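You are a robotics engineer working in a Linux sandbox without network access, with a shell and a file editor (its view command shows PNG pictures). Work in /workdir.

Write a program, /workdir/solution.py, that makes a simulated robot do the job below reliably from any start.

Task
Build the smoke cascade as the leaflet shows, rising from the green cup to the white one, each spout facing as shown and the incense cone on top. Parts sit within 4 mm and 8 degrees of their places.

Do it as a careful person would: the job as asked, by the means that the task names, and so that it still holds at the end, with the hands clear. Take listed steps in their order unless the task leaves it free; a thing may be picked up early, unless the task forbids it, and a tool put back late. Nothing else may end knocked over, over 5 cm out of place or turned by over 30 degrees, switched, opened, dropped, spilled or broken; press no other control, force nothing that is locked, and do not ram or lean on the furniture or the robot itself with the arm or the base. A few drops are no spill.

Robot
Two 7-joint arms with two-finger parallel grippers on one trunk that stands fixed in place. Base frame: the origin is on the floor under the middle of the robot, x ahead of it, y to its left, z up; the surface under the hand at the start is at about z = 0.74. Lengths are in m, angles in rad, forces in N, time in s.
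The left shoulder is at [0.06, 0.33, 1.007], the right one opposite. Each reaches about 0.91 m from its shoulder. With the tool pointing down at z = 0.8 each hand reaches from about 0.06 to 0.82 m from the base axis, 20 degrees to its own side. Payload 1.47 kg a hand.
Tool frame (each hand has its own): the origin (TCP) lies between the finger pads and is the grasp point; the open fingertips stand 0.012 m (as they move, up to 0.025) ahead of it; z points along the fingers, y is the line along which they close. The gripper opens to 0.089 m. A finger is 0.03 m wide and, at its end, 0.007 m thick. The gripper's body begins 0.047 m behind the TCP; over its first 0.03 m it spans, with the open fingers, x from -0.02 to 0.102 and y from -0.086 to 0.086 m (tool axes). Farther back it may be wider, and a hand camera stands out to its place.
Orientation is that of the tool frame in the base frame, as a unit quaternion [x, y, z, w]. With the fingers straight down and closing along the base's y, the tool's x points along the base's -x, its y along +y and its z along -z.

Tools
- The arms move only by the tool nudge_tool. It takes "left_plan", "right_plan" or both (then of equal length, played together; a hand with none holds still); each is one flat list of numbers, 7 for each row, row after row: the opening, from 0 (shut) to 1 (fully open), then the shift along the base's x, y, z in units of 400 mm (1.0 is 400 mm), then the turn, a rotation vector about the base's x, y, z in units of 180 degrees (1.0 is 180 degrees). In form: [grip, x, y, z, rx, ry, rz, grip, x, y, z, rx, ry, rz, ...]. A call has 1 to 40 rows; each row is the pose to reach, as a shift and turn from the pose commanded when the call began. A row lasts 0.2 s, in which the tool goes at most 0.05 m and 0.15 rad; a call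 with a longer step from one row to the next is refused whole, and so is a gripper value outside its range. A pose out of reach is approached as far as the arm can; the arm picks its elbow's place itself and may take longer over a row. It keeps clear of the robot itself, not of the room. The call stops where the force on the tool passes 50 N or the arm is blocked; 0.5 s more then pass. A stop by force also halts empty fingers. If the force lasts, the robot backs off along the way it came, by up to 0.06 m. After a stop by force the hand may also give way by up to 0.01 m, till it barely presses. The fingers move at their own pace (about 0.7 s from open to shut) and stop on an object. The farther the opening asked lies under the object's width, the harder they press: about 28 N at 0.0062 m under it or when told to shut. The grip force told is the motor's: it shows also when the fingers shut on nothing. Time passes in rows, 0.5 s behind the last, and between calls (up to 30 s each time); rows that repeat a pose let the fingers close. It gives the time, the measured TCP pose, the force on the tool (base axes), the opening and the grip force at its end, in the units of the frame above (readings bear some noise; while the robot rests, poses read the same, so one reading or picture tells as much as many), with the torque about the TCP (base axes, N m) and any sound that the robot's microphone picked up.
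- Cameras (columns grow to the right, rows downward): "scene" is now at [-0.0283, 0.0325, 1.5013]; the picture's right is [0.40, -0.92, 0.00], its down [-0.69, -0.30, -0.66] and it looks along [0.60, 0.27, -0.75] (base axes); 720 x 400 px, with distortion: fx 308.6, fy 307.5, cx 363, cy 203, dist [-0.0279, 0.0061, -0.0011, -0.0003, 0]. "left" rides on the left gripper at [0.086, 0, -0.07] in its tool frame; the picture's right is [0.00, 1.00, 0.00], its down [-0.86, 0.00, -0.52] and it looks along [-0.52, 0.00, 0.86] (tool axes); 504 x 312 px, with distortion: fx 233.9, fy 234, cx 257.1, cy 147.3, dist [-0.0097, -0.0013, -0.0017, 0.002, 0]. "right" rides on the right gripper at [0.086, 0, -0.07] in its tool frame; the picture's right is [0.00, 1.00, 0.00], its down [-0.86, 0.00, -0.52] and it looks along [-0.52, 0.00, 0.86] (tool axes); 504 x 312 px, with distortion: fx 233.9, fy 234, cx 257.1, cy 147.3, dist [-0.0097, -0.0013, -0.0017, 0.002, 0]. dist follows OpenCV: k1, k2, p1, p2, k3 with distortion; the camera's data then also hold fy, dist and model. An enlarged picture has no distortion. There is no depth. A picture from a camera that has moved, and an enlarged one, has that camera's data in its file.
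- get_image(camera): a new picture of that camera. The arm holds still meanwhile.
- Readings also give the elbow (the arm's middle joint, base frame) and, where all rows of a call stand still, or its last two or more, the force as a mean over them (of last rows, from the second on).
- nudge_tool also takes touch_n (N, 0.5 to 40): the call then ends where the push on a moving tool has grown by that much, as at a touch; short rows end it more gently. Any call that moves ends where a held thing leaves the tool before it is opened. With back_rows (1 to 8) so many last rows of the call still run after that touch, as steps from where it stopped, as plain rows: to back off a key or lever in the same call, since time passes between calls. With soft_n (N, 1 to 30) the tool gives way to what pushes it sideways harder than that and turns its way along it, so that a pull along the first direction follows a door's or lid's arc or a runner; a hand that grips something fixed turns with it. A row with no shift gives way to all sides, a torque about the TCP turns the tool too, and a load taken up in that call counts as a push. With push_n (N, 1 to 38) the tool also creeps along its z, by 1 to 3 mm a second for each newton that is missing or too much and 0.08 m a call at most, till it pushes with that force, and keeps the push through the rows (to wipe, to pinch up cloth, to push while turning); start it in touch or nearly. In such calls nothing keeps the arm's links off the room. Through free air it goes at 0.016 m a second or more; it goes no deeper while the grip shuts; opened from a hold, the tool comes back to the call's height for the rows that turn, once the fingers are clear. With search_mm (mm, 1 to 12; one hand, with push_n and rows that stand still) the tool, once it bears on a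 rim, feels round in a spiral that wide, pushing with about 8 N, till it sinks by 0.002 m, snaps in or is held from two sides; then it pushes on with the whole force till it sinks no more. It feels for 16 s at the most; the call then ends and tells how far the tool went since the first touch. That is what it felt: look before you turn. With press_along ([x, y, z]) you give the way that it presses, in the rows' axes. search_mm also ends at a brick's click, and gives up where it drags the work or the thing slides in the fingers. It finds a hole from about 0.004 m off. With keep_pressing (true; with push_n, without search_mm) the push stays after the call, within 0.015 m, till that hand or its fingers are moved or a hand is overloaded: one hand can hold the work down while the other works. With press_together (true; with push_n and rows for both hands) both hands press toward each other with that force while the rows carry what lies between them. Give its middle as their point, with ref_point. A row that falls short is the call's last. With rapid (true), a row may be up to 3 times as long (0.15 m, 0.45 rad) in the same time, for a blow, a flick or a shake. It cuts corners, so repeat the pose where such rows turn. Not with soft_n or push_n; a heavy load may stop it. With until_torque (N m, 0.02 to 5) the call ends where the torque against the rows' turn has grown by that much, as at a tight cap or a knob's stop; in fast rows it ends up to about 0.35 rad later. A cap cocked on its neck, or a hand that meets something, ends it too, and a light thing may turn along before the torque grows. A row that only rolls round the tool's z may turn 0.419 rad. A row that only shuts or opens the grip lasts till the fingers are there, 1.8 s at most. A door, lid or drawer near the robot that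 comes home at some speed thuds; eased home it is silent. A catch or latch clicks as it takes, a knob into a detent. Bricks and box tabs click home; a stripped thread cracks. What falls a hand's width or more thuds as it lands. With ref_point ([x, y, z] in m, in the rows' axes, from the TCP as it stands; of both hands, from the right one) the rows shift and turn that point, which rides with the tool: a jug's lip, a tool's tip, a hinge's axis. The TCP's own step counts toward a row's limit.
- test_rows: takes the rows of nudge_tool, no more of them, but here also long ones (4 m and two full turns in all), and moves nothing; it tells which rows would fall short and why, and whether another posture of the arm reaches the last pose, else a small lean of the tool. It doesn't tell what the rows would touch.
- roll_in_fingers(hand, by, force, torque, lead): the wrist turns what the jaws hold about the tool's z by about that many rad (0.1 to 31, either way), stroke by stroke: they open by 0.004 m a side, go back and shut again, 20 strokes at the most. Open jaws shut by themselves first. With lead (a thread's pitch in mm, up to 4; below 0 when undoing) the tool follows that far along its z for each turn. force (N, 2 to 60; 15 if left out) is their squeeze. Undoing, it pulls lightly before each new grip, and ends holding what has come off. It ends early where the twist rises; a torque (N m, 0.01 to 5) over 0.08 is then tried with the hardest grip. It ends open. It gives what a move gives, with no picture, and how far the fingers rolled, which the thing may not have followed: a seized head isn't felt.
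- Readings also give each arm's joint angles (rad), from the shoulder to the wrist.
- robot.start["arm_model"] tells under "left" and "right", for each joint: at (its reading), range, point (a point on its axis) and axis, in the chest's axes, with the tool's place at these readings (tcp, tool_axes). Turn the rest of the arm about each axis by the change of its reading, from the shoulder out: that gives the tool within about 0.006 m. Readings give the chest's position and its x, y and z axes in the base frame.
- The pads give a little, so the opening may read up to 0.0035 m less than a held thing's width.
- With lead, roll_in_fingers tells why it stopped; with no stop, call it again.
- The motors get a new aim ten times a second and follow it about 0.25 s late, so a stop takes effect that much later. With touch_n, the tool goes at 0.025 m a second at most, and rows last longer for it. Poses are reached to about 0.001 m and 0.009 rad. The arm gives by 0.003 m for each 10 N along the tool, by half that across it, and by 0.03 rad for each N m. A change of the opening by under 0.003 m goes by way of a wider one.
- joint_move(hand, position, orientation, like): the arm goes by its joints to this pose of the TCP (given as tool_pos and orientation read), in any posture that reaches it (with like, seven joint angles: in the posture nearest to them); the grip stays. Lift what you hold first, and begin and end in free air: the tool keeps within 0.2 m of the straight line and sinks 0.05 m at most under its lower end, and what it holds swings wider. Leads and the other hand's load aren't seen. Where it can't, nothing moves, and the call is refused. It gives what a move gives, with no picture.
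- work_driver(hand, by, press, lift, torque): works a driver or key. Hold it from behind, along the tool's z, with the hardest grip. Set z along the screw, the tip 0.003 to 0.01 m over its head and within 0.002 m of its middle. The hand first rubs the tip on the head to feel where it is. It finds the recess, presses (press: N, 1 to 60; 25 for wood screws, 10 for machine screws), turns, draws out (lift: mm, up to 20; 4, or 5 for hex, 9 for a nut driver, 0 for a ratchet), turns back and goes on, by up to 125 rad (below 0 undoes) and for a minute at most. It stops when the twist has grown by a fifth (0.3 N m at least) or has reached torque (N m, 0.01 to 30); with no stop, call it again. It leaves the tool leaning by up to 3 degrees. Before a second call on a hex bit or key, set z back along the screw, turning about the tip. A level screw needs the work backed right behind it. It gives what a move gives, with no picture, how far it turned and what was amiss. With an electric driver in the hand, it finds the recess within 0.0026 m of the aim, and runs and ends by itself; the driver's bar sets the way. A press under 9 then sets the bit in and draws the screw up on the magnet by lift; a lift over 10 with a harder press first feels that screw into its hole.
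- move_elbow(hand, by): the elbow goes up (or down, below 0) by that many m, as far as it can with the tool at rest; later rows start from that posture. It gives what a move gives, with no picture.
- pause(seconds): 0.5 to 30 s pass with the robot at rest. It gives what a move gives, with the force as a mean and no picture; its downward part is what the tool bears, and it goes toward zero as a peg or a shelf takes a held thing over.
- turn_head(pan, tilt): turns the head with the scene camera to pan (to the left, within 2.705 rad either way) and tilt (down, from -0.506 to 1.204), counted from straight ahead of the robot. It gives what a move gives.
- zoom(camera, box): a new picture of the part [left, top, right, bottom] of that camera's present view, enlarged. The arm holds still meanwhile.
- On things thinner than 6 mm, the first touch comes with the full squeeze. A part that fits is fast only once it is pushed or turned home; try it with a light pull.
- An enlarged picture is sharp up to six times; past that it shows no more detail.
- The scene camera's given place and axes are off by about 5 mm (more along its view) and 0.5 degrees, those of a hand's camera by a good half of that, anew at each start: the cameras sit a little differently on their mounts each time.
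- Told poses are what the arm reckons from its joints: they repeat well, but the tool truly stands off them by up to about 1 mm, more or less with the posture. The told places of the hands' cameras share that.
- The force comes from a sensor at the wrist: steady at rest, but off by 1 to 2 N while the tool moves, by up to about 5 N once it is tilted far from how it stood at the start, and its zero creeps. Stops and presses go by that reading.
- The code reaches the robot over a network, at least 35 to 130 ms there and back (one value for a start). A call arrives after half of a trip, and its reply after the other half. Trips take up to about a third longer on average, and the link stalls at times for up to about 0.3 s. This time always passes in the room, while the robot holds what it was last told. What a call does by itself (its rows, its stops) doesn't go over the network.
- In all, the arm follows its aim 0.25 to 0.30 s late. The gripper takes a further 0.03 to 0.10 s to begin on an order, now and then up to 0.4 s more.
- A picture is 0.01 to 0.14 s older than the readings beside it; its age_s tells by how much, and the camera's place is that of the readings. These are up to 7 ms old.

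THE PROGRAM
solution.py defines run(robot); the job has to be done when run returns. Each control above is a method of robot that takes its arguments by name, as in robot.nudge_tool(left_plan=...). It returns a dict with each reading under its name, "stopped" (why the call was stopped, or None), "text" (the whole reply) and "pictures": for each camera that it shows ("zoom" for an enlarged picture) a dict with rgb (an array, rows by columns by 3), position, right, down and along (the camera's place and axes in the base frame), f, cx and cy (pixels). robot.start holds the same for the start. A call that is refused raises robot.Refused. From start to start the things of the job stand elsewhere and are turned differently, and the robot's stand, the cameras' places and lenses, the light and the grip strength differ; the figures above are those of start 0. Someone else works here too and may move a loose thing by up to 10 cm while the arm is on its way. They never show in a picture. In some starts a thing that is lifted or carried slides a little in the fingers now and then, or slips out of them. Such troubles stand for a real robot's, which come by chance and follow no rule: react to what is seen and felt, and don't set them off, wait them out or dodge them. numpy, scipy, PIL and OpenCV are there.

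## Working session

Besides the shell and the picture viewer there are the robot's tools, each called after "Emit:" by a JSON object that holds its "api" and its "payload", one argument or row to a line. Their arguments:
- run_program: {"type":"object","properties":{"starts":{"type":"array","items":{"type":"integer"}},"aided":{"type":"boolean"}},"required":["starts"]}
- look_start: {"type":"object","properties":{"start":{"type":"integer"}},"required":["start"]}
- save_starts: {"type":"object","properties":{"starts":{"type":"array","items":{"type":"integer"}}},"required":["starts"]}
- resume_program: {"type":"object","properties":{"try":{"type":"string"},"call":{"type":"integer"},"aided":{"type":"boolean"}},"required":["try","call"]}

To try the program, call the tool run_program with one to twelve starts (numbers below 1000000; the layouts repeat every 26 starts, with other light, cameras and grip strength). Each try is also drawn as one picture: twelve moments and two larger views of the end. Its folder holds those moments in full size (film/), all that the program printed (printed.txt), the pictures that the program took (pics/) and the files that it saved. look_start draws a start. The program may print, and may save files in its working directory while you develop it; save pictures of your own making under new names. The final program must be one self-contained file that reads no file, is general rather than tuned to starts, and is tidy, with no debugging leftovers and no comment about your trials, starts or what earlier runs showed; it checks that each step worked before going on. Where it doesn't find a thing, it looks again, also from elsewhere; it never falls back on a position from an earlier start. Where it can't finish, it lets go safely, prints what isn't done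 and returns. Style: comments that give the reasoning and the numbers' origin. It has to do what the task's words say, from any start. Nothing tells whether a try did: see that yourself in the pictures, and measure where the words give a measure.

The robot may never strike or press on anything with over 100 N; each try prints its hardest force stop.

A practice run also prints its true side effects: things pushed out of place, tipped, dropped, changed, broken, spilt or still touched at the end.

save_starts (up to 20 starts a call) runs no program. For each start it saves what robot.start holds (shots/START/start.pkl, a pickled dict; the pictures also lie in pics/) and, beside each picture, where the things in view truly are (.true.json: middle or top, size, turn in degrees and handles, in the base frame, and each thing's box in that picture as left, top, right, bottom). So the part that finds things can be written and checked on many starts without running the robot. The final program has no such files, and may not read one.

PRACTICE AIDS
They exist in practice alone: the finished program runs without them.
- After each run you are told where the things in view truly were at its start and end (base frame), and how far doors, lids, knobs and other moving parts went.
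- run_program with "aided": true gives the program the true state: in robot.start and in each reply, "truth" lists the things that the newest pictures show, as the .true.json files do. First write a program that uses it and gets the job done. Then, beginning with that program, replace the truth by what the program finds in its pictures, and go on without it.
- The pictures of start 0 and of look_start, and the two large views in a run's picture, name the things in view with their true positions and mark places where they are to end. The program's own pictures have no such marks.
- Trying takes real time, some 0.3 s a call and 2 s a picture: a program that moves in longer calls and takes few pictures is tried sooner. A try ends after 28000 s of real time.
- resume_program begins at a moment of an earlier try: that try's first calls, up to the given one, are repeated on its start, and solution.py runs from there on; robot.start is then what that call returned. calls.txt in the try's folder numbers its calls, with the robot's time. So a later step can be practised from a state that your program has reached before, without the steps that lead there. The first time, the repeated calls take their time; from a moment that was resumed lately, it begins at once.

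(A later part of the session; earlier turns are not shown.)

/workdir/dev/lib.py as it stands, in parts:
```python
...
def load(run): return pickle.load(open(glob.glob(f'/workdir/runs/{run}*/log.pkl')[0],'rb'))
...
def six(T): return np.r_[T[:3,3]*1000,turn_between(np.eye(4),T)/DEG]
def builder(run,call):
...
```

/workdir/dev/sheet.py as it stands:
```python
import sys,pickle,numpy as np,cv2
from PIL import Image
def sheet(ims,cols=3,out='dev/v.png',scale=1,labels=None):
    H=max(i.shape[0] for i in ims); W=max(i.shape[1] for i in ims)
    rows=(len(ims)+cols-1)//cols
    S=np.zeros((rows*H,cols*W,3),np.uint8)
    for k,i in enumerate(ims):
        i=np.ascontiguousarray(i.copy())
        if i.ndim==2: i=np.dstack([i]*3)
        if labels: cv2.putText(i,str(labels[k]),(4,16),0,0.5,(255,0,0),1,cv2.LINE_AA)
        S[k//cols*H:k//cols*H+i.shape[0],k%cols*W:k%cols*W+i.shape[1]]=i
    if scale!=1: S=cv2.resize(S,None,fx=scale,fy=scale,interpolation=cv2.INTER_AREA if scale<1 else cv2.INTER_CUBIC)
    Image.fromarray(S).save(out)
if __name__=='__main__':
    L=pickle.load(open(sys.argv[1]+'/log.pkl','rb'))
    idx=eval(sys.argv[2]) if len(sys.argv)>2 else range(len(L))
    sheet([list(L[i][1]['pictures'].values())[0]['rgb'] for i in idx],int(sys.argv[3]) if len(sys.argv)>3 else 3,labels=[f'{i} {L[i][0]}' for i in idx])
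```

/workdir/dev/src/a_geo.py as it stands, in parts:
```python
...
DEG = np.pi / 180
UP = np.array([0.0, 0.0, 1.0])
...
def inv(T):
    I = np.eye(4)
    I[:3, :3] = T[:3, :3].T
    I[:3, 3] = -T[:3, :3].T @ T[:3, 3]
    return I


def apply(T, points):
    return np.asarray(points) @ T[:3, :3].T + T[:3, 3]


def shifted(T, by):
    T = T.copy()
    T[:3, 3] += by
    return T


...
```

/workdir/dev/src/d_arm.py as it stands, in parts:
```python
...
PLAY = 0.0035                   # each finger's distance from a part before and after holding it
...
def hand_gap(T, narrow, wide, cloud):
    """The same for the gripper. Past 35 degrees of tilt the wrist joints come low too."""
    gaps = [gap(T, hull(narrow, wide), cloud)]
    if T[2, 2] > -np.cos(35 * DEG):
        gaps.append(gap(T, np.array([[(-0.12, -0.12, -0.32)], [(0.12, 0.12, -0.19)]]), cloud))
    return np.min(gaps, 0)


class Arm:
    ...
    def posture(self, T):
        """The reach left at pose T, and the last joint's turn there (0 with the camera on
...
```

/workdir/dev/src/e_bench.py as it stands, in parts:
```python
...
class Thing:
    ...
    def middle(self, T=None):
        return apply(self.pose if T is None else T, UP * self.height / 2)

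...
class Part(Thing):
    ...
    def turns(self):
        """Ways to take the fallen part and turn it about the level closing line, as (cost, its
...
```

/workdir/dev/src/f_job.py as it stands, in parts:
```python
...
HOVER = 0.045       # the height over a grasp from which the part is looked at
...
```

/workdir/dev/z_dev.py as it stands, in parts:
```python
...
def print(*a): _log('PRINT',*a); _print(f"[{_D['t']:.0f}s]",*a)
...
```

```bash
cd /workdir/dev; sed -n 55,225p src/e_bench.py
```

```text
        return [upright(0, 0, 0, a) for a in np.arange(0, 6.28, self.period or np.pi / 8)]


class Part(Thing):
    def fits(self, support, seat, entry):
        """It belongs at pose seat in the support's frame, which it enters by entry (mm)."""
        self.support, self.seat, self.entry = support, seat, entry * MM
        self.origin = None          # the pose from which it was last taken up

    def held_at(self, width, yaws, heights, offsets):
        """The holds to choose from, as (cost, tool pose in the part's frame), best first.
        The axis at one of the heights (mm) meets the pads 5 mm from the fingertips and one of
        the offsets (mm) from their middle. The tool tilts about the closing line only, since
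        the pads would turn the part at any other tilt."""
        self.width, self.holds = width * MM, []
        for yaw, (rank, z), offset, tilt in itertools.product(
                yaws, enumerate(heights), offsets, (0, 8, -8, 16, -16, 24, -24, 33, -33)):
            T = pinch(UP * z * MM, yaw, tilt * DEG, self.width, offset * MM, 5 * MM)
            self.holds.append((abs(tilt) / 10 + abs(offset) / 8 + rank, T))
        self.holds.sort(key=first)

    def when_fallen(self, bands, rights):
        """A fallen part is taken by one of the bands (from, to; mm along its axis). Let go at
        a lean of up to rights (degrees, about half its tipping angle) it ends on its foot."""
        self.bands, self.rights = np.array(bands) * MM, rights

    def lies(self):
        """Ways to lie on the table with the middle over the origin, close enough for a search."""
        apart = min(0.5, 4 * self.step / max(self.height, self.width))
        for lean in np.arange(0, 91 if self.period == np.pi / 2 else 181, 30) * DEG:
            turns = int(2 * np.pi * np.sin(lean) / apart) + 1
            for yaw in self.yaws if turns == 1 else np.arange(turns) * 2 * np.pi / turns:
                T = upright(0, 0, 0, yaw) @ pose(turn=(0, -lean, 0))
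                yield self.laid(shifted(T, -self.middle(T)))

    def turns(self):
        """Ways to take the fallen part and turn it about the level closing line, as (cost, its
        pose, hold, width, its pose after the turn). The tool tilts by up to 48 degrees at either
        end, so one turn stands up a part that lies; one that is upside down is first laid on
        its side, and one that can't be reached for a turn is only moved."""
        is_stem, steep = self.period == np.pi / 2, abs(self.pose[2, 2]) > 0.94
        ends = {(abs(lean) / 4, lean) for lean in self.rights * np.linspace(-1, 1, 5)}
        if lean_of(self.pose) > 105 * DEG:
            ends |= {(20 + abs(lean) / 10, lean) for lean in (-100, -85, 85, 100)}
        pads = sorted((abs(offset) / 6 + (12 - depth) / 4, offset * MM, depth * MM)
                      for offset in (0, 6, -6, 10, -10, 12.5, -12.5) for depth in (12, 7, 4))
        axis = self.pose[:, 0 if steep else 2]
        yaws = np.arctan2(axis[1], axis[0]) + np.arange(0, 6.28, np.pi / ((2 if is_stem else 8) if steep else 1))
        starts = [self.pose] + [self.pose @ pose(UP * self.height, (np.pi, 0, 0))] * is_stem
        for start, yaw, (low, high) in itertools.product(starts, yaws, self.bands):
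            ahead, aside = upright(0, 0, 0, yaw)[:3, :2].T
            own = np.column_stack([apply(start, self.skin), np.zeros(len(self.skin))])
            centre = apply(start, UP * (low + high) / 2)
            across = (own[(self.skin[:, 2] > low) & (self.skin[:, 2] < high), :3] - centre) @ aside
            centre, width = centre + aside * (across.max() + across.min()) / 2, np.ptp(across)
            slant, boxes = np.arctan2(start[:3, 2] @ ahead, start[2, 2]), hull(width, width + 2 * PLAY)
            for tilt, (cost, lean) in itertools.product(np.arange(-48, 49, 6) * DEG, ends | {(45, slant / DEG)}):
                last = tilt + wrap(slant - lean * DEG)
                cost += (tilt ** 2 + last ** 2) * 2 - 100 * (centre[2] - TABLE)
                for pad, offset, depth in pads if abs(last) < 48.5 * DEG else ():
                    T = pinch(centre, yaw, tilt, width, offset, depth)
                    if lowest(T, boxes) > MM:
                        hold = inv(start) @ T
                        end = self.laid(tool_at((0, 0, 0), 0, last) @ inv(hold))
                        if lowest(end @ hold, boxes) > MM and gap(T, boxes, own)[0] > -1.2 * MM:
                            yield cost + pad, start, hold, width, end
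                            break

    def goal(self):
        T = self.support.pose @ self.seat
        return upright(*T[:3, 3], yaw_of(T))

    def seats_near(self, point, reach):
        """Where a part that was lost there may have dropped straight in."""
        return [T for T in (self.goal(), self.origin)
                if T is not None and norm((self.middle(T) - point)[:2]) < reach]

    def at_goal(self):
        """With some of the 4 mm and 8 degrees that are allowed to spare."""
        off = inv(self.goal()) @ self.pose
        turn = abs(wrap(yaw_of(off), self.period)) if self.period else 0
        return norm(self.middle() - self.middle(self.goal())) < 3 * MM and max(turn, lean_of(off)) < 6 * DEG


def level_grid(reach, step):
    steps = np.arange(-round(reach / step), round(reach / step) + 1) * step
    return grid(steps, steps, [0.0])


def colour(view, points):
    """The median colour at those points, as logarithms of red, green and blue."""
    points = points[view.shows(points)]
    return np.log(np.median(sample(view.rgb, view.project(points)), 0) + 5) if len(points) else np.zeros(3)


def in_sight(eye, points, blockers):
    seen = np.ones(len(points), bool)
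    for mesh, T in blockers:
        seen &= ~mesh.hides(apply(inv(T), eye), apply(inv(T), points))
    return seen


def tint(view, thing, T, blockers):
    """Brightness, redness and blueness of a thing at pose T against the table round it,
    which takes out the light and the camera's cast."""
    points = apply(T, thing.skin[::len(thing.skin) // 80 + 1])
    rings = np.vstack([circle(1, 0) * (thing.radius + out) for out in (0.02, 0.05, 0.09, 0.13)])
    rings += [*thing.middle(T)[:2], TABLE]
    r, g, b = (colour(view, points[in_sight(view.eye, points, [(thing.mesh, T), *blockers])])
               - colour(view, rings[in_sight(view.eye, rings, blockers) & view.shows(rings)][:32]))
    return np.array([g, r - g, b - g])


class Bench:
    """What stands where, and how that is read from pictures."""

    def __init__(self):
        self.basin = Thing("basin", basin_mesh(), 2 * np.pi, 6, 24, (-1.1, 0.04, -0.05))
        self.leaflet = Thing("leaflet", leaflet_mesh(), 2 * np.pi, 10, 120, (-0.1, 0.02, -0.02), 6 * MM)
        self.holder = Thing("stem holder", holder_mesh(), np.pi, 6, 45, (-0.5, 0.2, -0.3))
        self.parts = []             # in the leaflet's order
        tints = (-0.57, -0.27, -0.31), (-0.4, 0.19, -0.63), (-0.83, -0.24, 0.32), (-0.2, 0.03, -0.07)
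        for (name, length, (x, y), glaze, R, spout), cup_tint in zip(TIERS, tints):
            stem = Part(f"{name} stem", stem_mesh(length), np.pi / 2, 3, 4, (-1.1, 0.3, -0.25))
            stem.fits(self.basin, upright(x * MM, y * MM, STEM_FOOT * MM), SOCKET_TOP - STEM_FOOT)
            stem.held_at(12, [0], (length - 10, length - 6), (0, 5, -5, 8, -8))
            stem.when_fallen([(length - 18, length - 2), (length / 2 - 8, length / 2 + 8)], 0)
            cup = Part(f"{glaze} cup", cup_mesh(R), 2 * np.pi, 3.5, 8, cup_tint)
            cup.fits(stem, upright(0, 0, (length - CUP_DEPTH) * MM, spout), CUP_DEPTH)
            # The pads lie on the flats between two scallops, as far from the spout as can be.
            cup.held_at(1.9 * R, np.array([1, -1, 7, 9]) * np.pi / 8, (24,), (0,))
            cup.when_fallen([(21, 32), (0, 10)], 16)
            self.parts += [stem, cup]
        self.stems, self.cups = self.parts[0::2], self.parts[1::2]
        collar = Part("collar", collar_mesh(), 0, 2.5, 1, (-0.57, 0.2, -0.7))
        collar.fits(cup, pose((0, 0, COLLAR_SEAT * MM)), CUP_RIM - COLLAR_SEAT)
        collar.held_at(24, [0], (24, 26), (0, 5, -5, 8, -8))
        collar.when_fallen([(15, 27), (0, 8)], 16)
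        cone = Part("incense cone", cone_mesh(), 0, 2.5, 1, (-1.0, 0.45, -0.42))
        cone.fits(collar, pose((0, 0, POCKET_FLOOR * MM)), COLLAR_TOP - POCKET_FLOOR)
        cone.held_at(15, [0], (14.5, 16.5), (0, 5, -5, 8, -8))
        cone.when_fallen([(4, 17), (14, 24), (16, 26)], 12)
        self.parts += [collar, cone]
        self.things = [self.basin, self.leaflet, self.holder, *self.parts]

    def known(self, but=()):
        return [t for t in self.things if t.pose is not None and t not in but]

    def fitted(self):
        return [part for part in self.parts if part.on is part.support]

    def family(self, thing):
        """The thing and all that it carries."""
        return [thing] + [t for other in self.things if other.on is thing for t in self.family(other)]

    def set(self, thing, T, doubt):
        """A new pose for a thing; all that is put together with it goes along."""
        for other in self.family(thing.base()):
            if other is not thing:
                other.pose, other.doubt = T @ inv(thing.pose) @ other.pose, doubt
        thing.pose, thing.doubt, thing.last = T, doubt, thing.middle(T)

    def cloud(self, but=()):
        """Points on all known things, with the doubt as a fourth column."""
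        skins = [(apply(t.pose, t.skin), t.doubt) for t in self.known(but)]
        if self.leaflet.pose is not None:
            skins.append((apply(self.leaflet.pose, WALL), 0.01))
        return np.vstack([np.insert(skin, 3, doubt, 1) for skin, doubt in skins] + [np.zeros((0, 4))])

    def on_table(self, points):
        if self.leaflet.pose is None:
```

```bash
cd /workdir/dev; sed -n 280,322p src/f_job.py; cat src/z_dev.py 2>/dev/null || ls; cat mk.sh x6.py e.sh d.sh ed.py lib.py
```

```text
        return best

    def free_spots(self, part):
        """Open places on the table, first those that suit both arms. The table is convex,
        so all between two known spots is on it."""
        cloud = self.bench.cloud([part])[::5, :2]
        spots = {tuple(np.round((a + (b - a) * t)[:2] / 0.04) * 0.04)
                 for a in self.spots for b in self.spots for t in (0, 0.25, 0.5)}
        spots = [s for s in map(np.array, spots) if norm(cloud - s).min() > max(part.radius, 0.03) + 0.025]
        return sorted(spots, key=lambda s: max(norm(s - arm.shoulder[:2]) for arm in self.arms))

    def plan(self, part):
        """For a standing part. Where no good hold serves all the way, it gets a stopover on
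        the table from which another one does."""
        best = self.plan_move(part, part.pose, part.goal(), True)
        if best.cost > 8:
            for spot, yaw in itertools.product(self.free_spots(part)[:4], part.yaws):
                stopover = upright(*spot, TABLE, yaw)
                rest = 4 + self.plan_move(part, stopover, part.goal(), True).cost
                if rest < best.cost:
                    plan = self.plan_move(part, part.pose, stopover, False)
                    best = min(best, plan._replace(cost=plan.cost + rest), key=first)
        return best

    def best_place(self, arm, part, hold, width, T, spots, cloud):
        """Where on the table to put a part that leans as at pose T: (cost, pose). One that
        will still lie has its top toward the robot, since it is next taken from there."""
        options = [(np.inf, None)]
        for (rank, spot), turn in itertools.product(enumerate(spots), np.arange(12) * np.pi / 6):
            place = upright(0, 0, 0, turn) @ T
            place = part.laid(shifted(place, np.r_[spot, 0] - part.middle(place)))
            cost = 0.1 * rank + 3 * (place[:2, 2] @ unit(spot) + 1) * (lean_of(place) > 1)
            if cost < min(options, key=first)[0]:
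                options.append((cost + self.rate(arm, place @ hold, width, HOVER, part.top(place), cloud), place))
        return min(options, key=first)

    def plan_turn(self, part):
        """For a part that has fallen or is in the way: a hold, and a free place to put it down
        standing, or nearer to that."""
        cloud, spots, best = self.bench.cloud([part]), self.free_spots(part)[:12], NO_PLAN
        for (cost, start, hold, width, end), arm in itertools.product(sorted(part.turns(), key=first), self.arms):
            if cost < best.cost:
                cost += self.rate(arm, start @ hold, width, HOVER, part.middle(), cloud)
all0.png
all1.png
all2.png
base.py
basin_fit.pkl
c1.py
c2.py
c3.py
c4.py
d.sh
e.sh
ed.py
fit_basin.py
fit_fing.py
fit_parts.py
fit_parts2.py
fitlib.py
g1.py
g2.py
g3.py
g4.py
g5.py
geo.py
hist.py
lib.py
mk.sh
mot0.py
q.py
reg.py
reg2.py
sheet.py
show.py
show2.py
slides.py
src
src_b
src_old
stats.py
t1.py
t2.py
t3.py
t4.py
t5.py
t6.py
v.png
v2.png
x1.py
x2.py
x3.py
x4.py
x5.py
x6.py
z_data.py
z_dev.py
#!/bin/bash
cd /workdir/dev
if [ "$1" = final ]; then cat src/[a-y]_*.py > ../solution.py; else cat src/[a-y]_*.py z_dev.py $1 > ../solution.py; fi
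python3 -m py_compile ../solution.py && wc -l ../solution.py
# deliberate drops on the way: every part once, at a random distance after lift-off
import random
DROP_P=1.0; DROP_MAX=0.22
def _drops(robot): 
    if 'rnd' not in _D: _D['rnd']=random.Random(int(sum(robot.start['left_joint angles'])*1e4)+SEED); _D['drop']={}
    return _D['rnd']
SEED=1
@_wrap(Arm,'move')
def _(f,s,T,step=0.04):
    r=_drops(s.robot); p=s.load
    if p is not None:
        D=_D['drop']
        if p.name not in D: D[p.name]=r.uniform(0.04,DROP_MAX) if r.random()<DROP_P else 1e9
        d=norm((T-s.aim)[:3,3])
        if D[p.name]<d and step==0.04:
            poses=s.line(s.aim,T,step); k=int(D[p.name]/d*len(poses)); D[p.name]=1e9; poses=(poses+[T]*3)[:k+3]
            rows=s.rows(poses); v=rows[s.side+'_plan']
            for i in range(k,len(poses)): v[7*i]=min(1,(s.width()+0.008)/WIDEST)
            s.reply=s.robot.nudge_tool(**rows); s.aim=poses[-1]; s.robot.pause(seconds=1); s.open_to(s.opening)
            P=poses[k]@s.grip; p.last=p.middle(P); _log('DROP',p.name,'at',p.last*1000,'basin',norm((p.last-_D['b'].bench.basin.middle())[:2])*1000)
            raise Trouble('dropped')
        D[p.name]-=d*(step==0.04)
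    return f(s,T,step)
@_wrap(Builder,'insert')
def _(f,s,arm):
    try: return f(s,arm)
    finally: _D['drop'][arm.load.name if arm.load else '']=1e9
@_wrap(Arm,'ease')
def _(f,s,*a): _D['drop'][s.load.name]=1e9; return f(s,*a)
_print0=_print
def _print(*a):
    if 'dropped' not in a[-1]: _print0(*[str(x)[:110] for x in a])
#!/bin/bash
./d.sh $1 $2 $3 | grep -E 'DROP|PLAN|pin|find|PRINT|MOVEFAIL|STOP|FORCE|False|TEXT|AUDIT' | grep -v 'again: dropped' | sed -E 's/ [0-9]+:0\.[0-9]+//g' | cut -c1-170
#!/bin/bash
# d.sh RUN [from to]
f=$(ls -d /workdir/runs/$1*|head -1)/dev.txt
awk -v a=${2:-0} -v b=${3:-9999} '$1>=a && $1<=b' $f | sed 's/  */ /g; s/\[ /[/g; s/ \]/]/g; s/truetilt/tt/; s/foot(tool)//; s/True/T/' | cut -c1-170
def sub(f,a,b):
    f='/workdir/dev/'+f; s=open(f).read(); assert s.count(a)==1,(f,a,s.count(a)); open(f,'w').write(s.replace(a,b))
def between(f,a,b,new):
    f='/workdir/dev/'+f; s=open(f).read(); i=s.index(a); j=s.index(b,i) if b else len(s); open(f,'w').write(s[:i]+new+s[j:])
import sys,pickle,glob,time,json
sys.path.insert(0,'/workdir/dev')
from sheet import sheet
for _f in sorted(glob.glob('/workdir/dev/src/[a-y]_*.py')): exec(compile(open(_f).read(),_f,'exec'))
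np.set_printoptions(precision=2,suppress=True,linewidth=200)
def load(run): return pickle.load(open(glob.glob(f'/workdir/runs/{run}*/log.pkl')[0],'rb'))
def pic(r): return list(r['pictures'].values())[0]
def draw(v,items,k=1,gamma=0.7,occ=(),count=400):
    im=cv2.resize((255*(v.rgb/255.)**gamma).astype(np.uint8),None,fx=k,fy=k,interpolation=cv2.INTER_CUBIC)
    for i,(m,T) in enumerate(items):
        for p in v.project(outline(v,m,T,[o for j,o in enumerate(items) if j!=i]+list(occ),count)[0]):
            if np.abs(p).max()<5000: cv2.circle(im,tuple(np.round(((p+0.5)*k-0.5)*16).astype(int)),10,(255,0,0),-1,cv2.LINE_AA,4)
    return im
def toolT(s,h):
    T=pose(s[h+'_tool_pos']); T[:3,:3]=Rotation.from_quat(s[h+'_orientation']).as_matrix(); return T
def six(T): return np.r_[T[:3,3]*1000,turn_between(np.eye(4),T)/DEG]
def builder(run,call):
    st=load(run)['states']; st=st[max(k for k in st if k<=call)]
    b=Builder(type('R',(),{'start':{**st['arms'][0]['reply'],'pictures':st['cams'],'head pan, tilt':[0,0]}})); N={t.name:t for t in b.bench.things}
    for n,(P,d,on,last) in st['things'].items(): N[n].pose,N[n].doubt,N[n].on,N[n].last=P,d,on and N[on],last
    b.spots=st['spots']
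    for n,P in st.get('origins',{}).items(): N[n].origin=P
    for a,s in zip(b.arms,st['arms']):
        a.__dict__.update(s); a.load=s['load'] and N[s['load']]
        if st['arm']==a.side: b.arm=a
    return b,N
```

```bash
cd /workdir/dev; cat z_dev.py; ls /workdir/runs | tail -12; for r in /workdir/runs/027*; do echo $r; done
```

```text
# ================================================================ development only
import pickle,time,traceback
np.set_printoptions(precision=1,suppress=True,linewidth=220)
_D={'txt':[],'calls':[],'vis':[],'truth':[],'states':{},'t':0,'b':None}
def _log(*a): _D['txt'].append(f"{_D['t']:6.1f} #{len(_D['calls'])} "+' '.join(str(x) for x in a))
def _six(T): return np.r_[T[:3,3]*1000,turn_between(np.eye(4),T)/DEG]
_print=print
def print(*a): _log('PRINT',*a); _print(f"[{_D['t']:.0f}s]",*a)
class _Rec:
    def __init__(s,robot): s.robot=robot; s.start=robot.start; s.Refused=robot.Refused
    def __getattr__(s,n):
        def f(**kw):
            r=getattr(s.robot,n)(**kw); _D['calls'].append((n,kw,{k:v for k,v in r.items() if k!='pictures'})); _D['t']=r.get('time',_D['t'])
            if 'truth' in r: _D['truth']=r['truth']
            for l in r['text'].split('\n'):
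                if any(w in l for w in('sound','heard','thud','click','crack')): _log('TEXT',l)
            if r.get('stopped') and 'as much as was asked' not in r['stopped']: _log('STOP',r['stopped'])
            return r
        return f
def _true(t,T):
    for x in _D['truth']:
        if x['name'].replace(' spouted','').replace('black ','').replace('brass cone ','')==t.name and norm(np.array(x['centre'])-t.middle(T))<0.15:
            if t.name=='leaflet': return ''
            return f"err {(apply(T,t.corners.mean(0))-x['centre'])*1000} {wrap(yaw_of(T)-x['yaw']*DEG,t.period or 1e-9)/DEG:.1f} truetilt {x['tilt']}"
    return ''
def _snap(kind,view,name,extra=None):
    B=_D['b'].bench; a=_D['b'].arm
    _D['vis'].append(dict(kind=kind,name=name,png=cv2.imencode('.png',view.rgb.astype(np.uint8))[1],T=view.T,f=view.f,c=view.centre,t=_D['t'],
        state={t.name:(t.pose,t.doubt,t.on and t.on.name) for t in B.things},hand=view.hand and dict(width=a.width(),aim=a.aim,load=a.load and a.load.name,grip=a.grip),truth=_D['truth'],extra=extra))
    return _D['vis'][-1]
def _wrap(cls,name):
    def deco(g):
        f=getattr(cls,name); setattr(cls,name,lambda *a,**k:g(f,*a,**k))
    return deco
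@_wrap(Bench,'settle')
def _(f,*a): _D['settle']=f(*a); return _D['settle']
@_wrap(Bench,'track')
def _(f,s,view,t,*a):
    d=_snap('track',view,t.name); P=t.pose; r=f(s,view,t,*a); T,sc,sh=_D['settle']; d['out']=t.pose if r else T
    _log(f"v{len(_D['vis'])-1} track {t.name} {r} m{sc:.2f} sh{sh:.2f} d{(t.top(d['out'])-t.top(P))[:2]*1000} {turn_between(P,d['out'])[2]/DEG:.1f}",_true(t,d['out'])); return r
@_wrap(Bench,'find')
def _(f,s,views,t,c,reach,**k):
    ds=[_snap('find',v,t.name,(c,reach)) for v in views] if k or t.name in('basin','leaflet','stem holder') else []
    t0=time.time(); r=f(s,views,t,c,reach,**k)
    for d in ds: d['out']=t.pose if r else None
    _log(f"v{len(_D['vis'])-1} find {t.name} {r} {time.time()-t0:.1f}s",f"lean{lean_of(t.pose)/DEG:.0f} "+_true(t,t.pose) if r else ''); return r
@_wrap(Bench,'tumble')
def _(f,*a): r=f(*a); _D.setdefault('tumbles',[]).append(r); return r
@_wrap(Bench,'pin_down')
def _(f,s,views,t):
    ds=[_snap('pin',v,t.name) for v in views]; t0=time.time(); _D['tumbles']=[]; r=f(s,views,t); T=t.pose if r else max(_D['tumbles'],key=lambda x:x[1])[0]
    for d in ds: d['out']=T
    _log(f"v{len(_D['vis'])-2} pin {t.name} {r} {time.time()-t0:.1f}s lean{lean_of(T)/DEG:.0f} up{(T-t.laid(T))[2,3]*1000:.1f}",_true(t,T),' '.join(f'{lean_of(P)/DEG:.0f}:{m:.2f}' for P,m in _D['tumbles'])); return r
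@_wrap(Builder,'check_grip')
def _(f,s,arm,view,*a):
    d=_snap('grip',view,arm.load.name); G=arm.grip; d['out']=arm.aim@G; f(s,arm,view,*a); d['out']=arm.aim@arm.grip; p=arm.load
    _log(f"v{len(_D['vis'])-1} grip {p.name} w{arm.width()*1000:.1f} m{match(view,p.mesh,d['out'],view.hand[:-1])[0]:.2f} foot(tool){(arm.grip-G)[:3,3]*1000} {turn_between(G,arm.grip)/DEG}",_true(p,d['out']))
def _plan(f,s,p):
    t0=time.time(); r=f(s,p)
    if r is NO_PLAN: _log('PLAN',p.name,'NONE',f"{time.time()-t0:.1f}s"); return r
    T=r.start@r.hold; tl=lambda T:round(np.arcsin(-T[2,0])/DEG)
    _log(f"PLAN {p.name} {r.arm.side} c{r.cost:.1f} w{r.width*1000:.0f} tilt{tl(T)} post{np.array(r.arm.posture(T))*[1000,1]}",'' if r.place is None else f"-> {r.place[:2,3]*1000} tilt{tl(r.place@r.hold)} lean{lean_of(r.place)/DEG:.0f}",f"{time.time()-t0:.1f}s"); return r
_wrap(Builder,'plan')(_plan); _wrap(Builder,'plan_turn')(_plan)
@_wrap(Bench,'missing')
def _(f,s,views):
    r=f(s,views); M={p.name:np.array([match(v,p.mesh,p.pose,s.blockers(v,p,p.pose)) for v in views]).T for p in s.fitted()}
    _log('AUDIT',len(views),[p.name for p in r],' '.join(f"{n.split()[0]}:{m@h/(h.sum()+1e-9):.2f}/{h.sum():.1f}" for n,(m,h) in M.items())); return r
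@_wrap(Arm,'lower')
def _(f,s,depth,force):
    r=f(s,depth,force); _log(f"lower {depth*1000:.1f} left {r*1000:.1f} F{s.reading('wrist_force')} {'touch' if s.reply['stopped'] else ''} side{s.aim[:3,:2].T@(s.measured()-s.aim)[:3,3]*1000}"); return r
@_wrap(Arm,'ease')
def _(f,s,h,zero):
    n=len(_D['calls']); A=s.aim; r=f(s,h,zero); C=[c[2] for c in _D['calls'][n:]]
    _log(f"ease left {r*1000:.1f} side{A[:3,:2].T@(s.aim-A)[:3,3]*1000}",' '.join(f"{(c[s.side+'_tool_pos'][2]+s.offset[2]-h)*1000:.0f}"+(f"/{norm(c[s.side+'_wrist_force']-zero):.0f}" if norm(c[s.side+'_wrist_force']-zero)>1.5 else '') for c in C)); return r
def _state(b):
    return dict(things={t.name:(t.pose,t.doubt,t.on and t.on.name,t.last) for t in b.bench.things},spots=b.spots,origins={p.name:p.origin for p in b.bench.parts},arm=b.arm and b.arm.side,
        arms=[dict(mount=a.mount,offset=a.offset,aim=a.aim,opening=a.opening,grip=a.grip,reply={k:v for k,v in a.reply.items() if k!='pictures'},load=a.load and a.load.name) for a in b.arms],
        cams={k:{**v,'rgb':np.zeros(v['rgb'].shape,bool)} for k,v in b.robot.start['pictures'].items()})
@_wrap(Builder,'recover')
def _(f,s,*a): _D['states'][len(_D['calls'])]=_state(s); _log('STATE'); return f(s,*a)
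@_wrap(Builder,'advance')
def _(f,s,*a): _D['states'][len(_D['calls'])]=_state(s); return f(s,*a)
@_wrap(Arm,'move')
def _(f,s,T,*a):
    try: f(s,T,*a)
    except Trouble: _log('MOVEFAIL',_six(T),_six(s.aim),s.reading('joint angles'),s.posture(T)); raise
    if norm(np.array(s.reading('wrist_force')))>8: _log('FORCE',s.reading('wrist_force'))
@_wrap(Arm,'calibrate')
def _(f,s): r=f(s); _log('calib',s.side,r,_six(inv(MOUNT)@s.mount)); return r
@_wrap(Builder,'__init__')
def _(f,s,robot): _D['b']=s; f(s,robot)
_run=run
def run(robot):
    t0=time.time()
    try: _run(_Rec(robot))
    except Exception: _log(traceback.format_exc()); _print(traceback.format_exc()[-600:])
    finally:
        _log('real',round(time.time()-t0)); open('dev.txt','w').write('\n'.join(_D['txt'])+'\n'); pickle.dump({k:_D[k] for k in('calls','vis','states')},open('log.pkl','wb'))
025_start27
025_start30
025_start36
025_start45
026_start53
026_start56
026_start62
026_start71
027_start53
027_start56
027_start62
027_start68
/workdir/runs/027_start53
/workdir/runs/027_start56
/workdir/runs/027_start62
/workdir/runs/027_start68
```

```bash
cd /workdir/dev; ./d.sh 027_start68 | grep -nE 'stem' | grep -E 'DROP|PLAN|pin|PRINT|track .*stem|grip' | cut -c1-190 | head -70
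```

```text
15: 48.7 #33 v9 track stem holder T m0.87 sh0.83 d[-2.6 3.4] 0.2 err [-0.7 1.7 0.] -0.2 tt 0
16: 48.7 #33 PLAN shortest stem left c0.1 w12 tilt0 post[184.3 1.6] 0.0s
17: 54.2 #37 v10 track shortest stem False m0.36 sh0.63 d[0.9 -1.4] 0.1 err [-0.2 0.4 0.] -0.2 tt 0
18: 57.9 #40 v11 track stem holder T m0.89 sh0.63 d[0.4 -0.9] 0.0 err [-0.3 0.8 0.] -0.2 tt 0
19: 59.8 #42 v12 track shortest stem T m0.79 sh0.75 d[-0.1 -0.2] 0.0 err [-0.8 0.7 0.] -0.2 tt 0
20: 59.8 #42 PLAN shortest stem left c0.1 w12 tilt0 post[183.7 1.6] 0.0s
21: 61.8 #44 v13 track shortest stem T m0.40 sh0.61 d[0.5 -0.2] -0.0 err [-0.3 0.5 0.] -0.2 tt 0
23: 74.0 #51 DROP shortest stem at [336. 615.4 825.9] basin 236.55688677714244
27: 79.0 #55 v15 track stem holder T m0.65 sh0.20 d[-0.2 0.4] 0.0 err [-0.1 0.8 0.] -0.1 tt 0
28: 83.4 #57 v16 track stem holder T m0.68 sh0.20 d[0. -1.6] 0.1 err [-0.1 -0.8 0.] -0.0 tt 0
29: 83.4 #57 v17 pin shortest stem T 2.8s lean89 up3.1 err [-0.2 -0.3 3.4] -1.0 tt 90 90:0.74 97:0.57 89:0.74 93:0.66 92:0.62 90:0.74 89:0.76 83:0.51 88:0.64
31: 88.5 #59 PLAN shortest stem left c46.2 w12 tilt0 post[113.4 0.] -> [461.6 292.5] tilt0 lean89 0.4s
35: 120.8 #78 v21 pin shortest stem False 3.1s lean21 up-8.2 err [-75.4 64. 11.5] 15.4 tt 90 40:0.19 23:0.21 26:0.21 21:0.21 31:0.21 27:0.21 26:0.21 35:0.19 72:0.20
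37: 138.3 #84 v24 pin shortest stem T 2.1s lean90 up0.0 err [-0. -0.9 0.] 0.1 tt 90 90:0.68 89:0.69 91:0.77 89:0.78 86:0.63 90:0.78 89:0.78 90:0.78 45:0.25
39: 142.3 #86 PLAN shortest stem right c6.3 w12 tilt-48 post[152.1 1.] -> [560. 160.] tilt42 lean0 0.2s
42: 177.6 #104 v27 track shortest stem T m0.95 sh1.00 d[-0.1 -0.2] 0.1 err [0.9 -1.2 0.] 0.1 tt 0
46: 182.1 #108 PLAN shortest stem left c0.6 w12 tilt0 post[195.2 -0.3] 0.0s
47: 193.5 #112 v31 track shortest stem T m0.94 sh1.00 d[-2.1 0.7] 0.2 err [-1.2 -0.5 0.] 0.4 tt 0
49: 205.4 #120 v32 grip shortest stem w12.0 m0.79 [-0.2 0.2 -0.8] [0.1 -0.2 -0.] err [-0.2 -1.3 0.3] 0.3 tt 1
52: 220.1 #135 v34 grip shortest stem w12.0 m0.81 [-0.8 -0. -0.1] [0.1 -1. -0.1] err [-0.2 -1.6 0.7] -0.1 tt 0
54: 223.2 #138 v36 track shortest stem T m0.79 sh0.75 d[-0.7 -0.6] 0.2 err [-0.1 -1.3 0.] -0.2 tt 0
81: 344.5 #203 v54 track shortest stem T m0.75 sh0.67 d[-0.1 -0.6] 0.3 err [0.8 0.4 0.] -0.1 tt 0
86: 358.4 #217 PLAN short stem left c1.3 w12 tilt0 post[199.1 1.8] 0.1s
87: 364.8 #221 v58 track short stem T m0.84 sh0.52 d[0.1 1.7] -0.1 err [-0.1 0.4 0.] -0.1 tt 0
89: 376.5 #228 DROP short stem at [282. 676.3 838.5] basin 317.6971114465148
93: 381.2 #232 v60 track stem holder T m0.71 sh0.33 d[0.1 0.3] 0.1 err [-0. 1.1 0.] 0.1 tt 0
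94: 385.5 #234 v61 track stem holder T m0.86 sh0.54 d[0.6 -2.5] 0.0 err [0.6 -1.4 0.] 0.1 tt 0
95: 385.5 #234 v62 pin short stem T 3.1s lean0 up0.0 err [0.6 0.2 0.] -0.1 tt 0 0:0.80 0:0.80 0:0.79 0:0.80 21:0.52 94:0.33 0:0.80 90:0.28 88:0.26
99: 396.6 #238 PLAN short stem left c1.0 w12 tilt0 post[161.1 -1.3] 0.0s
100: 402.3 #242 v66 track short stem T m0.94 sh1.00 d[1.6 -1.4] -0.1 err [2.2 -1.2 0.] -0.2 tt 0
102: 414.8 #250 v67 grip short stem w12.0 m0.82 [-0.2 0.3 -0.6] [-0.1 -0.1 -0.3] err [1.8 -1. -0.1] 0.5 tt 1
105: 430.6 #266 v69 grip short stem w12.0 m0.68 [-0.7 -0.1 -0.1] [0.1 -0.6 -0.1] err [1.7 -0.9 -0.2] 0.1 tt 0
107: 433.7 #269 v71 track short stem T m0.69 sh0.80 d[0.3 -0.2] -1.1 err [1.5 -0.4 0.] -0.5 tt 0
133: 574.6 #332 PRINT The short stem is no longer seen in its place.
136: 581.5 #336 v91 pin short stem T 4.4s lean0 up8.0 err [-0.2 0. 0.] -1.1 tt 0 1:0.65 6:0.56 99:0.25 88:0.25 93:0.25 87:0.25 6:0.56 92:0.24 75:0.11
141: 604.2 #346 v95 track short stem T m0.68 sh0.65 d[-0.2 1.3] 0.4 err [-0.7 -0.1 0.] -0.2 tt 0
146: 617.1 #359 PLAN long stem left c0.8 w12 tilt0 post[192.4 1.5] 0.1s
147: 621.6 #362 v99 track long stem T m0.84 sh0.82 d[-1.2 2.6] -0.1 err [-0.5 0.7 0.] -0.1 tt 0
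149: 636.1 #370 DROP long stem at [500. 491.4 916.1] basin 43.60383379028087
154: 642.0 #374 v102 pin long stem False 5.8s lean81 up0.3 err [-16.8 -80.8 -6.3] -4.7 tt 108 13:0.26 81:0.27 103:0.26 97:0.24 75:0.24 79:0.25 110:0.25 97:0.24 82:0.26
156: 659.6 #380 v105 pin long stem T 3.8s lean72 up3.3 err [-0.4 -0.6 2.8] -7.4 tt 108 80:0.52 106:0.47 85:0.46 72:0.60 108:0.60 76:0.49 106:0.46 86:0.49 105:0.37
157: 659.6 #380 PLAN long stem left c41.7 w12 tilt-6 post[198.6 -0.8] -> [480.4 303.3] tilt-6 lean72 0.3s
161: 694.6 #400 v108 pin long stem T 2.3s lean90 up0.0 err [-0.7 0.1 0.] 0.4 tt 90 90:0.76 92:0.77 88:0.77 90:0.76 90:0.76 90:0.77 76:0.31 88:0.77 73:0.36
162: 694.6 #400 PLAN long stem right c6.2 w12 tilt-42 post[132.2 0.8] -> [440. 280.] tilt48 lean0 0.4s
165: 730.7 #416 v110 pin long stem T 2.4s lean0 up6.0 94:0.22 0:0.84 0:0.85 0:0.84 0:0.84 28:0.27 31:0.19 3:0.70 31:0.23
169: 748.2 #422 PLAN long stem left c0.9 w12 tilt0 post[117.9 -2.2] 0.0s
170: 751.1 #424 v114 track long stem T m0.82 sh0.89 d[-1.4 2.6] 0.4 
172: 764.0 #432 v115 grip long stem w12.0 m0.73 [-2.2 0.3 1.8] [0. -1.4 -0.4] err [1.4 0.7 3.7] 1.2 tt 180
176: 776.0 #444 v117 grip long stem w12.0 m0.77 [1.2 0.1 -0.1] [0. 0.8 -0.3] err [1.3 1.2 4.3] 0.5 tt 178
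180: 802.5 #470 v119 grip long stem w12.0 m0.72 [1.1 -0.5 -0.1] [0.3 0.7 -0.3] err [1.2 0.4 3.9] 0.3 tt 178
184: 832.3 #499 v121 grip long stem w12.0 m0.76 [0.6 -0.1 -0.] [0.1 0.4 -0.] err [0.7 1.1 4.4] 1.4 tt 178
188: 842.3 #509 v123 grip long stem w12.0 m0.72 [-1.1 -0.6 -0.1] [0.4 -0.7 -0.3] err [1.8 0.7 3.8] 1.6 tt 179
192: 867.8 #534 v125 grip long stem w12.0 m0.75 [-0.4 0.3 -0.] [-0.1 -0.3 -0.] err [0.8 0.9 4.] 1.1 tt 179
196: 876.7 #542 PRINT Trying again: the long stem does not go home.
199: 896.6 #555 v127 pin long stem T 1.7s lean0 up6.0 err [-0.1 -0.3 6.] -1.6 tt 180 0:0.83 0:0.83 0:0.83 0:0.83 0:0.83 12:0.32 102:0.17 82:0.23 105:0.16
203: 905.4 #559 PLAN long stem left c0.7 w12 tilt0 post[124.7 -0.1] 0.0s
204: 908.3 #561 v131 track long stem T m0.73 sh1.00 d[2.7 -0.8] 1.3 err [2.6 -1.1 6.] -0.4 tt 180
206: 920.2 #569 v132 grip long stem w12.0 m0.63 [1.1 -0.2 -0.8] [-0. 0.7 0.3] err [1.8 2.3 6.2] -0.7 tt 180
210: 929.2 #578 v134 grip long stem w12.0 m0.58 [1.6 -0.3 0.3] [0. 1.1 0.3] err [2.7 3.4 6.1] -1.0 tt 178
214: 938.1 #587 v136 grip long stem w12.0 m0.54 [1.9 0.1 0.2] [-0.1 1.2 -0.] err [3.9 4.1 5.4] -1.0 tt 177
218: 948.1 #597 v138 grip long stem w12.0 m0.65 [-2.3 0. -11.8] [-0.1 -1.1 -0.] err [3.7 4.1 17.2] -0.5 tt 176
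227: 973.1 #614 v140 pin long stem T 1.5s lean0 up0.0 err [0.8 0.2 0.] -0.5 tt 180 8:0.45 0:0.79 0:0.79 0:0.79 0:0.79 23:0.23 100:0.20 84:0.23 103:0.14
231: 981.7 #618 PLAN long stem left c2.3 w12 tilt16 post[189.8 -0.1] 0.2s
232: 984.8 #620 v144 track long stem T m0.94 sh0.79 d[-2.1 -0.4] 0.6 err [-1.3 -0.2 0.] 0.1 tt 180
234: 998.0 #628 v145 grip long stem w12.0 m0.73 [1.5 0.3 -1.] [-0.1 1.1 0.2] err [-0.8 -0.7 0.2] 0.2 tt 180
237:1010.7 #640 v147 grip long stem w12.0 m0.68 [-0.8 -0.5 0.2] [0.2 -0.5 0.1] err [-0.9 -2.5 0.6] -0.6 tt 180
239:1013.8 #643 v149 track long stem T m0.78 sh0.64 d[-0.9 0.7] 0.7 err [-1.3 -1.9 0.] -0.6 tt 180
256:1072.4 #678 v159 track long stem T m0.72 sh0.58 d[2.5 0.9] 0.3 err [0.1 1.2 0.] -0.5 tt 180
261:1086.3 #692 PLAN longest stem left c0.5 w12 tilt0 post[204.2 1.7] 0.0s
262:1091.1 #695 v163 track longest stem T m0.91 sh0.76 d[0.2 -0.2] -0.0 err [-0.9 0.9 0.] -0.1 tt 0
```

```bash
cd /workdir/dev; ./e.sh 027_start56 | tail -30
```

```text
 107.2 #65 v28 track stem holder False m0.38 sh0.07 d[17.1 -3.9] -1.7 err [16.3 -3.5 0.] -1.7 tt 0
 110.5 #67 v29 track stem holder False m0.71 sh0.04 d[8.1 -1.9] -0.0 err [7.4 -1.5 0.] -0.1 tt 0
 110.5 #67 v30 pin shortest stem T 2.0s lean90 up0.0 err [-0.2 0.8 0.] 10.7 tt 90
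 110.5 #67 PLAN shortest stem NONE 0.3s
 110.5 #67 PRINT Trying again: no hold on the shortest stem is free and in reach.
 114.6 #69 v32 find shortest stem T 1.8s lean76 err [-2.2 3.6 6.1] 21.4 tt 90
 118.0 #71 v33 track stem holder False m0.99 sh0.03 d[1. -0.2] -0.0 err [0.3 0.2 0.] -0.1 tt 0
 121.4 #73 v34 track stem holder False m0.39 sh0.07 d[17. -3.9] 0.3 err [16.3 -3.5 0.] 0.2 tt 0
 121.4 #73 v35 pin shortest stem T 3.2s lean90 up0.0 err [-0.3 -0.5 0.] 10.8 tt 90
 121.4 #73 PLAN shortest stem NONE 0.3s
 121.4 #73 PRINT Trying again: no hold on the shortest stem is free and in reach.
 126.7 #75 v37 find shortest stem T 1.6s lean92 err [-0.3 1.2 3.1] -20.1 tt 90
 130.0 #77 v38 track stem holder False m0.37 sh0.07 d[17.1 -4.] -0.1 err [16.4 -3.6 0.] -0.2 tt 0
 133.4 #79 v39 track stem holder False m0.16 sh0.11 d[22.7 -13.9] -0.3 err [22. -13.5 0.] -0.3 tt 0
 133.4 #79 v40 pin shortest stem T 2.7s lean90 up0.0 err [-0.3 -0.7 0.] 10.7 tt 90
 133.4 #79 PLAN shortest stem NONE 0.3s
 133.4 #79 PRINT Trying again: no hold on the shortest stem is free and in reach.
 137.9 #81 v42 find shortest stem T 1.6s lean83 err [-1.7 2.3 4.8] 3.2 tt 90
 141.9 #83 v43 track stem holder False m0.99 sh0.03 d[1.5 -0.3] -0.0 err [0.8 0.1 0.] -0.1 tt 0
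 145.2 #85 v44 track stem holder False m0.37 sh0.07 d[16.7 -3.9] -0.7 err [16. -3.5 0.] -0.7 tt 0
 145.2 #85 v45 pin shortest stem T 2.3s lean90 up0.0 err [-0.2 -0.6 0.] 10.7 tt 90
 145.2 #85 PLAN shortest stem NONE 0.3s
 145.2 #85 PRINT Trying again: no hold on the shortest stem is free and in reach.
 150.1 #87 v47 find shortest stem T 1.5s lean92 err [-0.2 -0.4 2.9] 20.4 tt 90
 153.1 #89 v48 track stem holder False m0.35 sh0.06 d[17.3 -4.] 0.7 err [16.6 -3.6 0.] 0.6 tt 0
 156.5 #91 v49 track stem holder False m0.61 sh0.04 d[7.8 -1.8] 0.2 err [7.1 -1.4 0.] 0.1 tt 0
 156.5 #91 v50 pin shortest stem T 2.4s lean90 up0.0 err [-0.2 -0.8 0.] 10.7 tt 90
 156.5 #91 PLAN shortest stem NONE 0.3s
 156.5 #91 PRINT Stopped: no hold on the shortest stem is free and in reach.
 164.5 #93 PRINT Not fitted: shortest stem, green cup, short stem, yellow cup, long stem, blue cup, longest stem, white cup, collar, incense cone.
```

```bash
cd /workdir/dev; ./e.sh 027_start56 | head -12; cat > q.py <<'E'
from lib import *
b,N=builder('027_start56',67)
p=N['shortest stem']; B=b.bench
L=load('027_start56'); print(sorted(L['states']))
print({n:(six(t.pose),t.doubt) for n,t in N.items() if t.pose is not None and n in('shortest stem','leaflet','stem holder','basin')})
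print('in leaflet frame',apply(inv(B.leaflet.pose),p.middle()))
cloud=B.cloud([p]); opts=sorted(p.turns(),key=first); print(len(opts))
for arm in b.arms:
    r=[(c,arm.posture(s@h),arm.posture(shifted(s@h,UP*HOVER)),hand_gap(s@h,w,w+2*PLAY,cloud),round(np.arcsin(-(s@h)[2,0])/DEG)) for c,s,h,w,e in opts]
    r.sort(key=lambda x:-x[1][0])
    for x in r[:60:6]: print(arm.side,round(x[0],1),np.array(x[1])*[1000,1],np.array(x[2])*[1000,1],x[3]*1000,x[4])
E
python3 q.py
```

```text
 24.7 #19 v0 find basin T 0.8s lean0 err [-5.7 5.2 1.] -0.1 tt 0
 27.1 #26 v1 find leaflet T 0.6s lean0 
 27.1 #26 v5 find stem holder T 2.1s lean0 
 27.1 #26 v5 find green cup T 1.2s lean0 err [-8. 8.6 0.1] 0.2 tt 0
 27.1 #26 v5 find yellow cup T 2.2s lean0 err [-6. 5.8 0.1] -0.0 tt 0
 27.1 #26 v5 find blue cup T 2.5s lean0 err [-7.6 6.7 0.1] 1.8 tt 0
 27.1 #26 v5 find white cup T 3.6s lean0 err [-7.1 2.7 0.1] 0.5 tt 0
 27.1 #26 v5 find collar T 1.5s lean0 err [-9.8 9.1 0.6] -0.0 tt 0
 27.1 #26 v5 find incense cone T 0.9s lean0 err [-8.8 5.7 0.3] -0.0 tt 0
 49.3 #33 PLAN shortest stem left c0.2 w12 tilt0 post[102.9 1.7] 0.0s
 68.9 #45 DROP shortest stem at [677.2 256.6 890.8] basin 227.97854884181723
 74.7 #49 v15 pin shortest stem False 2.4s lean36 up14.3 err [-87.9 19.7 32.1] -2.4 tt 90
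[31, 42, 45, 55, 61, 67, 73, 79, 85, 91]
{'basin': (array([653.03,  29.92, 740.  ,  -0.  ,   0.  , -88.94]), np.float64(0.0014652200344580715)), 'leaflet': (array([759.4 ,  18.89, 740.  ,   0.  ,   0.  ,  -0.58]), np.float64(0.0010999686348428107)), 'stem holder': (array([681.29, 278.42, 740.  ,   0.  ,   0.  ,  76.96]), np.float64(0.0005520939136709854)), 'shortest stem': (array([756.78, 252.96, 746.  ,   0.24,  90.  ,  -0.24]), 0.02)}
in leaflet frame [0.02 0.23 0.01]
122
left 6.0 [161.33  -0.25] [171.14  -0.22] [-19.47   1.09] -48
left 50.1 [139.31   2.97] [144.54   2.98] [-14.96   1.  ] 36
left 50.1 [124.61  -0.16] [129.69  -0.15] [-14.96   1.  ] -36
left 50.1 [109.88  -0.16] [114.83  -0.15] [-14.05   1.  ] -36
left 49.2 [102.67   3.01] [104.3    3.01] [-11.13   1.13] 24
left 49.2 [87.81 -0.13] [89.4  -0.12] [-4.54  1.13] -24
left 48.9 [65.2  -0.12] [65.48 -0.12] [-6.42  1.27] -18
left 48.9 [50.3  -0.12] [50.58 -0.11] [-11.7    1.27] -18
left 47.4 [35.48 -0.11] [34.   -0.11] [-0.63  1.03] -6
left 47.4 [20.56 -0.1 ] [19.12 -0.1 ] [-9.55  1.03] -6
right 6.0 [-71.61   1.11] [-66.82   1.07] [-19.47   1.09] -48
right 50.6 [-91.73   1.01] [-88.11   0.97] [-15.13   1.02] -42
right 50.1 [-103.69    0.93] [-101.16    0.9 ] [-14.96   1.  ] -36
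right 50.1 [-114.41    0.91] [-111.89    0.89] [-14.05   1.  ] -36
right 49.2 [-122.72    0.82] [-122.11    0.8 ] [-11.13   1.13] -24
right 49.2 [-133.64    0.81] [-133.03    0.79] [-4.54  1.13] -24
right 48.9 [-151.32    0.76] [-151.47    0.75] [-6.42  1.27] -18
right 48.9 [-162.54    0.75] [-162.68    0.74] [-11.7    1.27] -18
right 47.4 [-174.6    -2.43] [-175.81   -2.43] [-0.63  1.03] 6
right 47.4 [-186.03    0.7 ] [-187.21    0.7 ] [-9.55  1.03] -6
```

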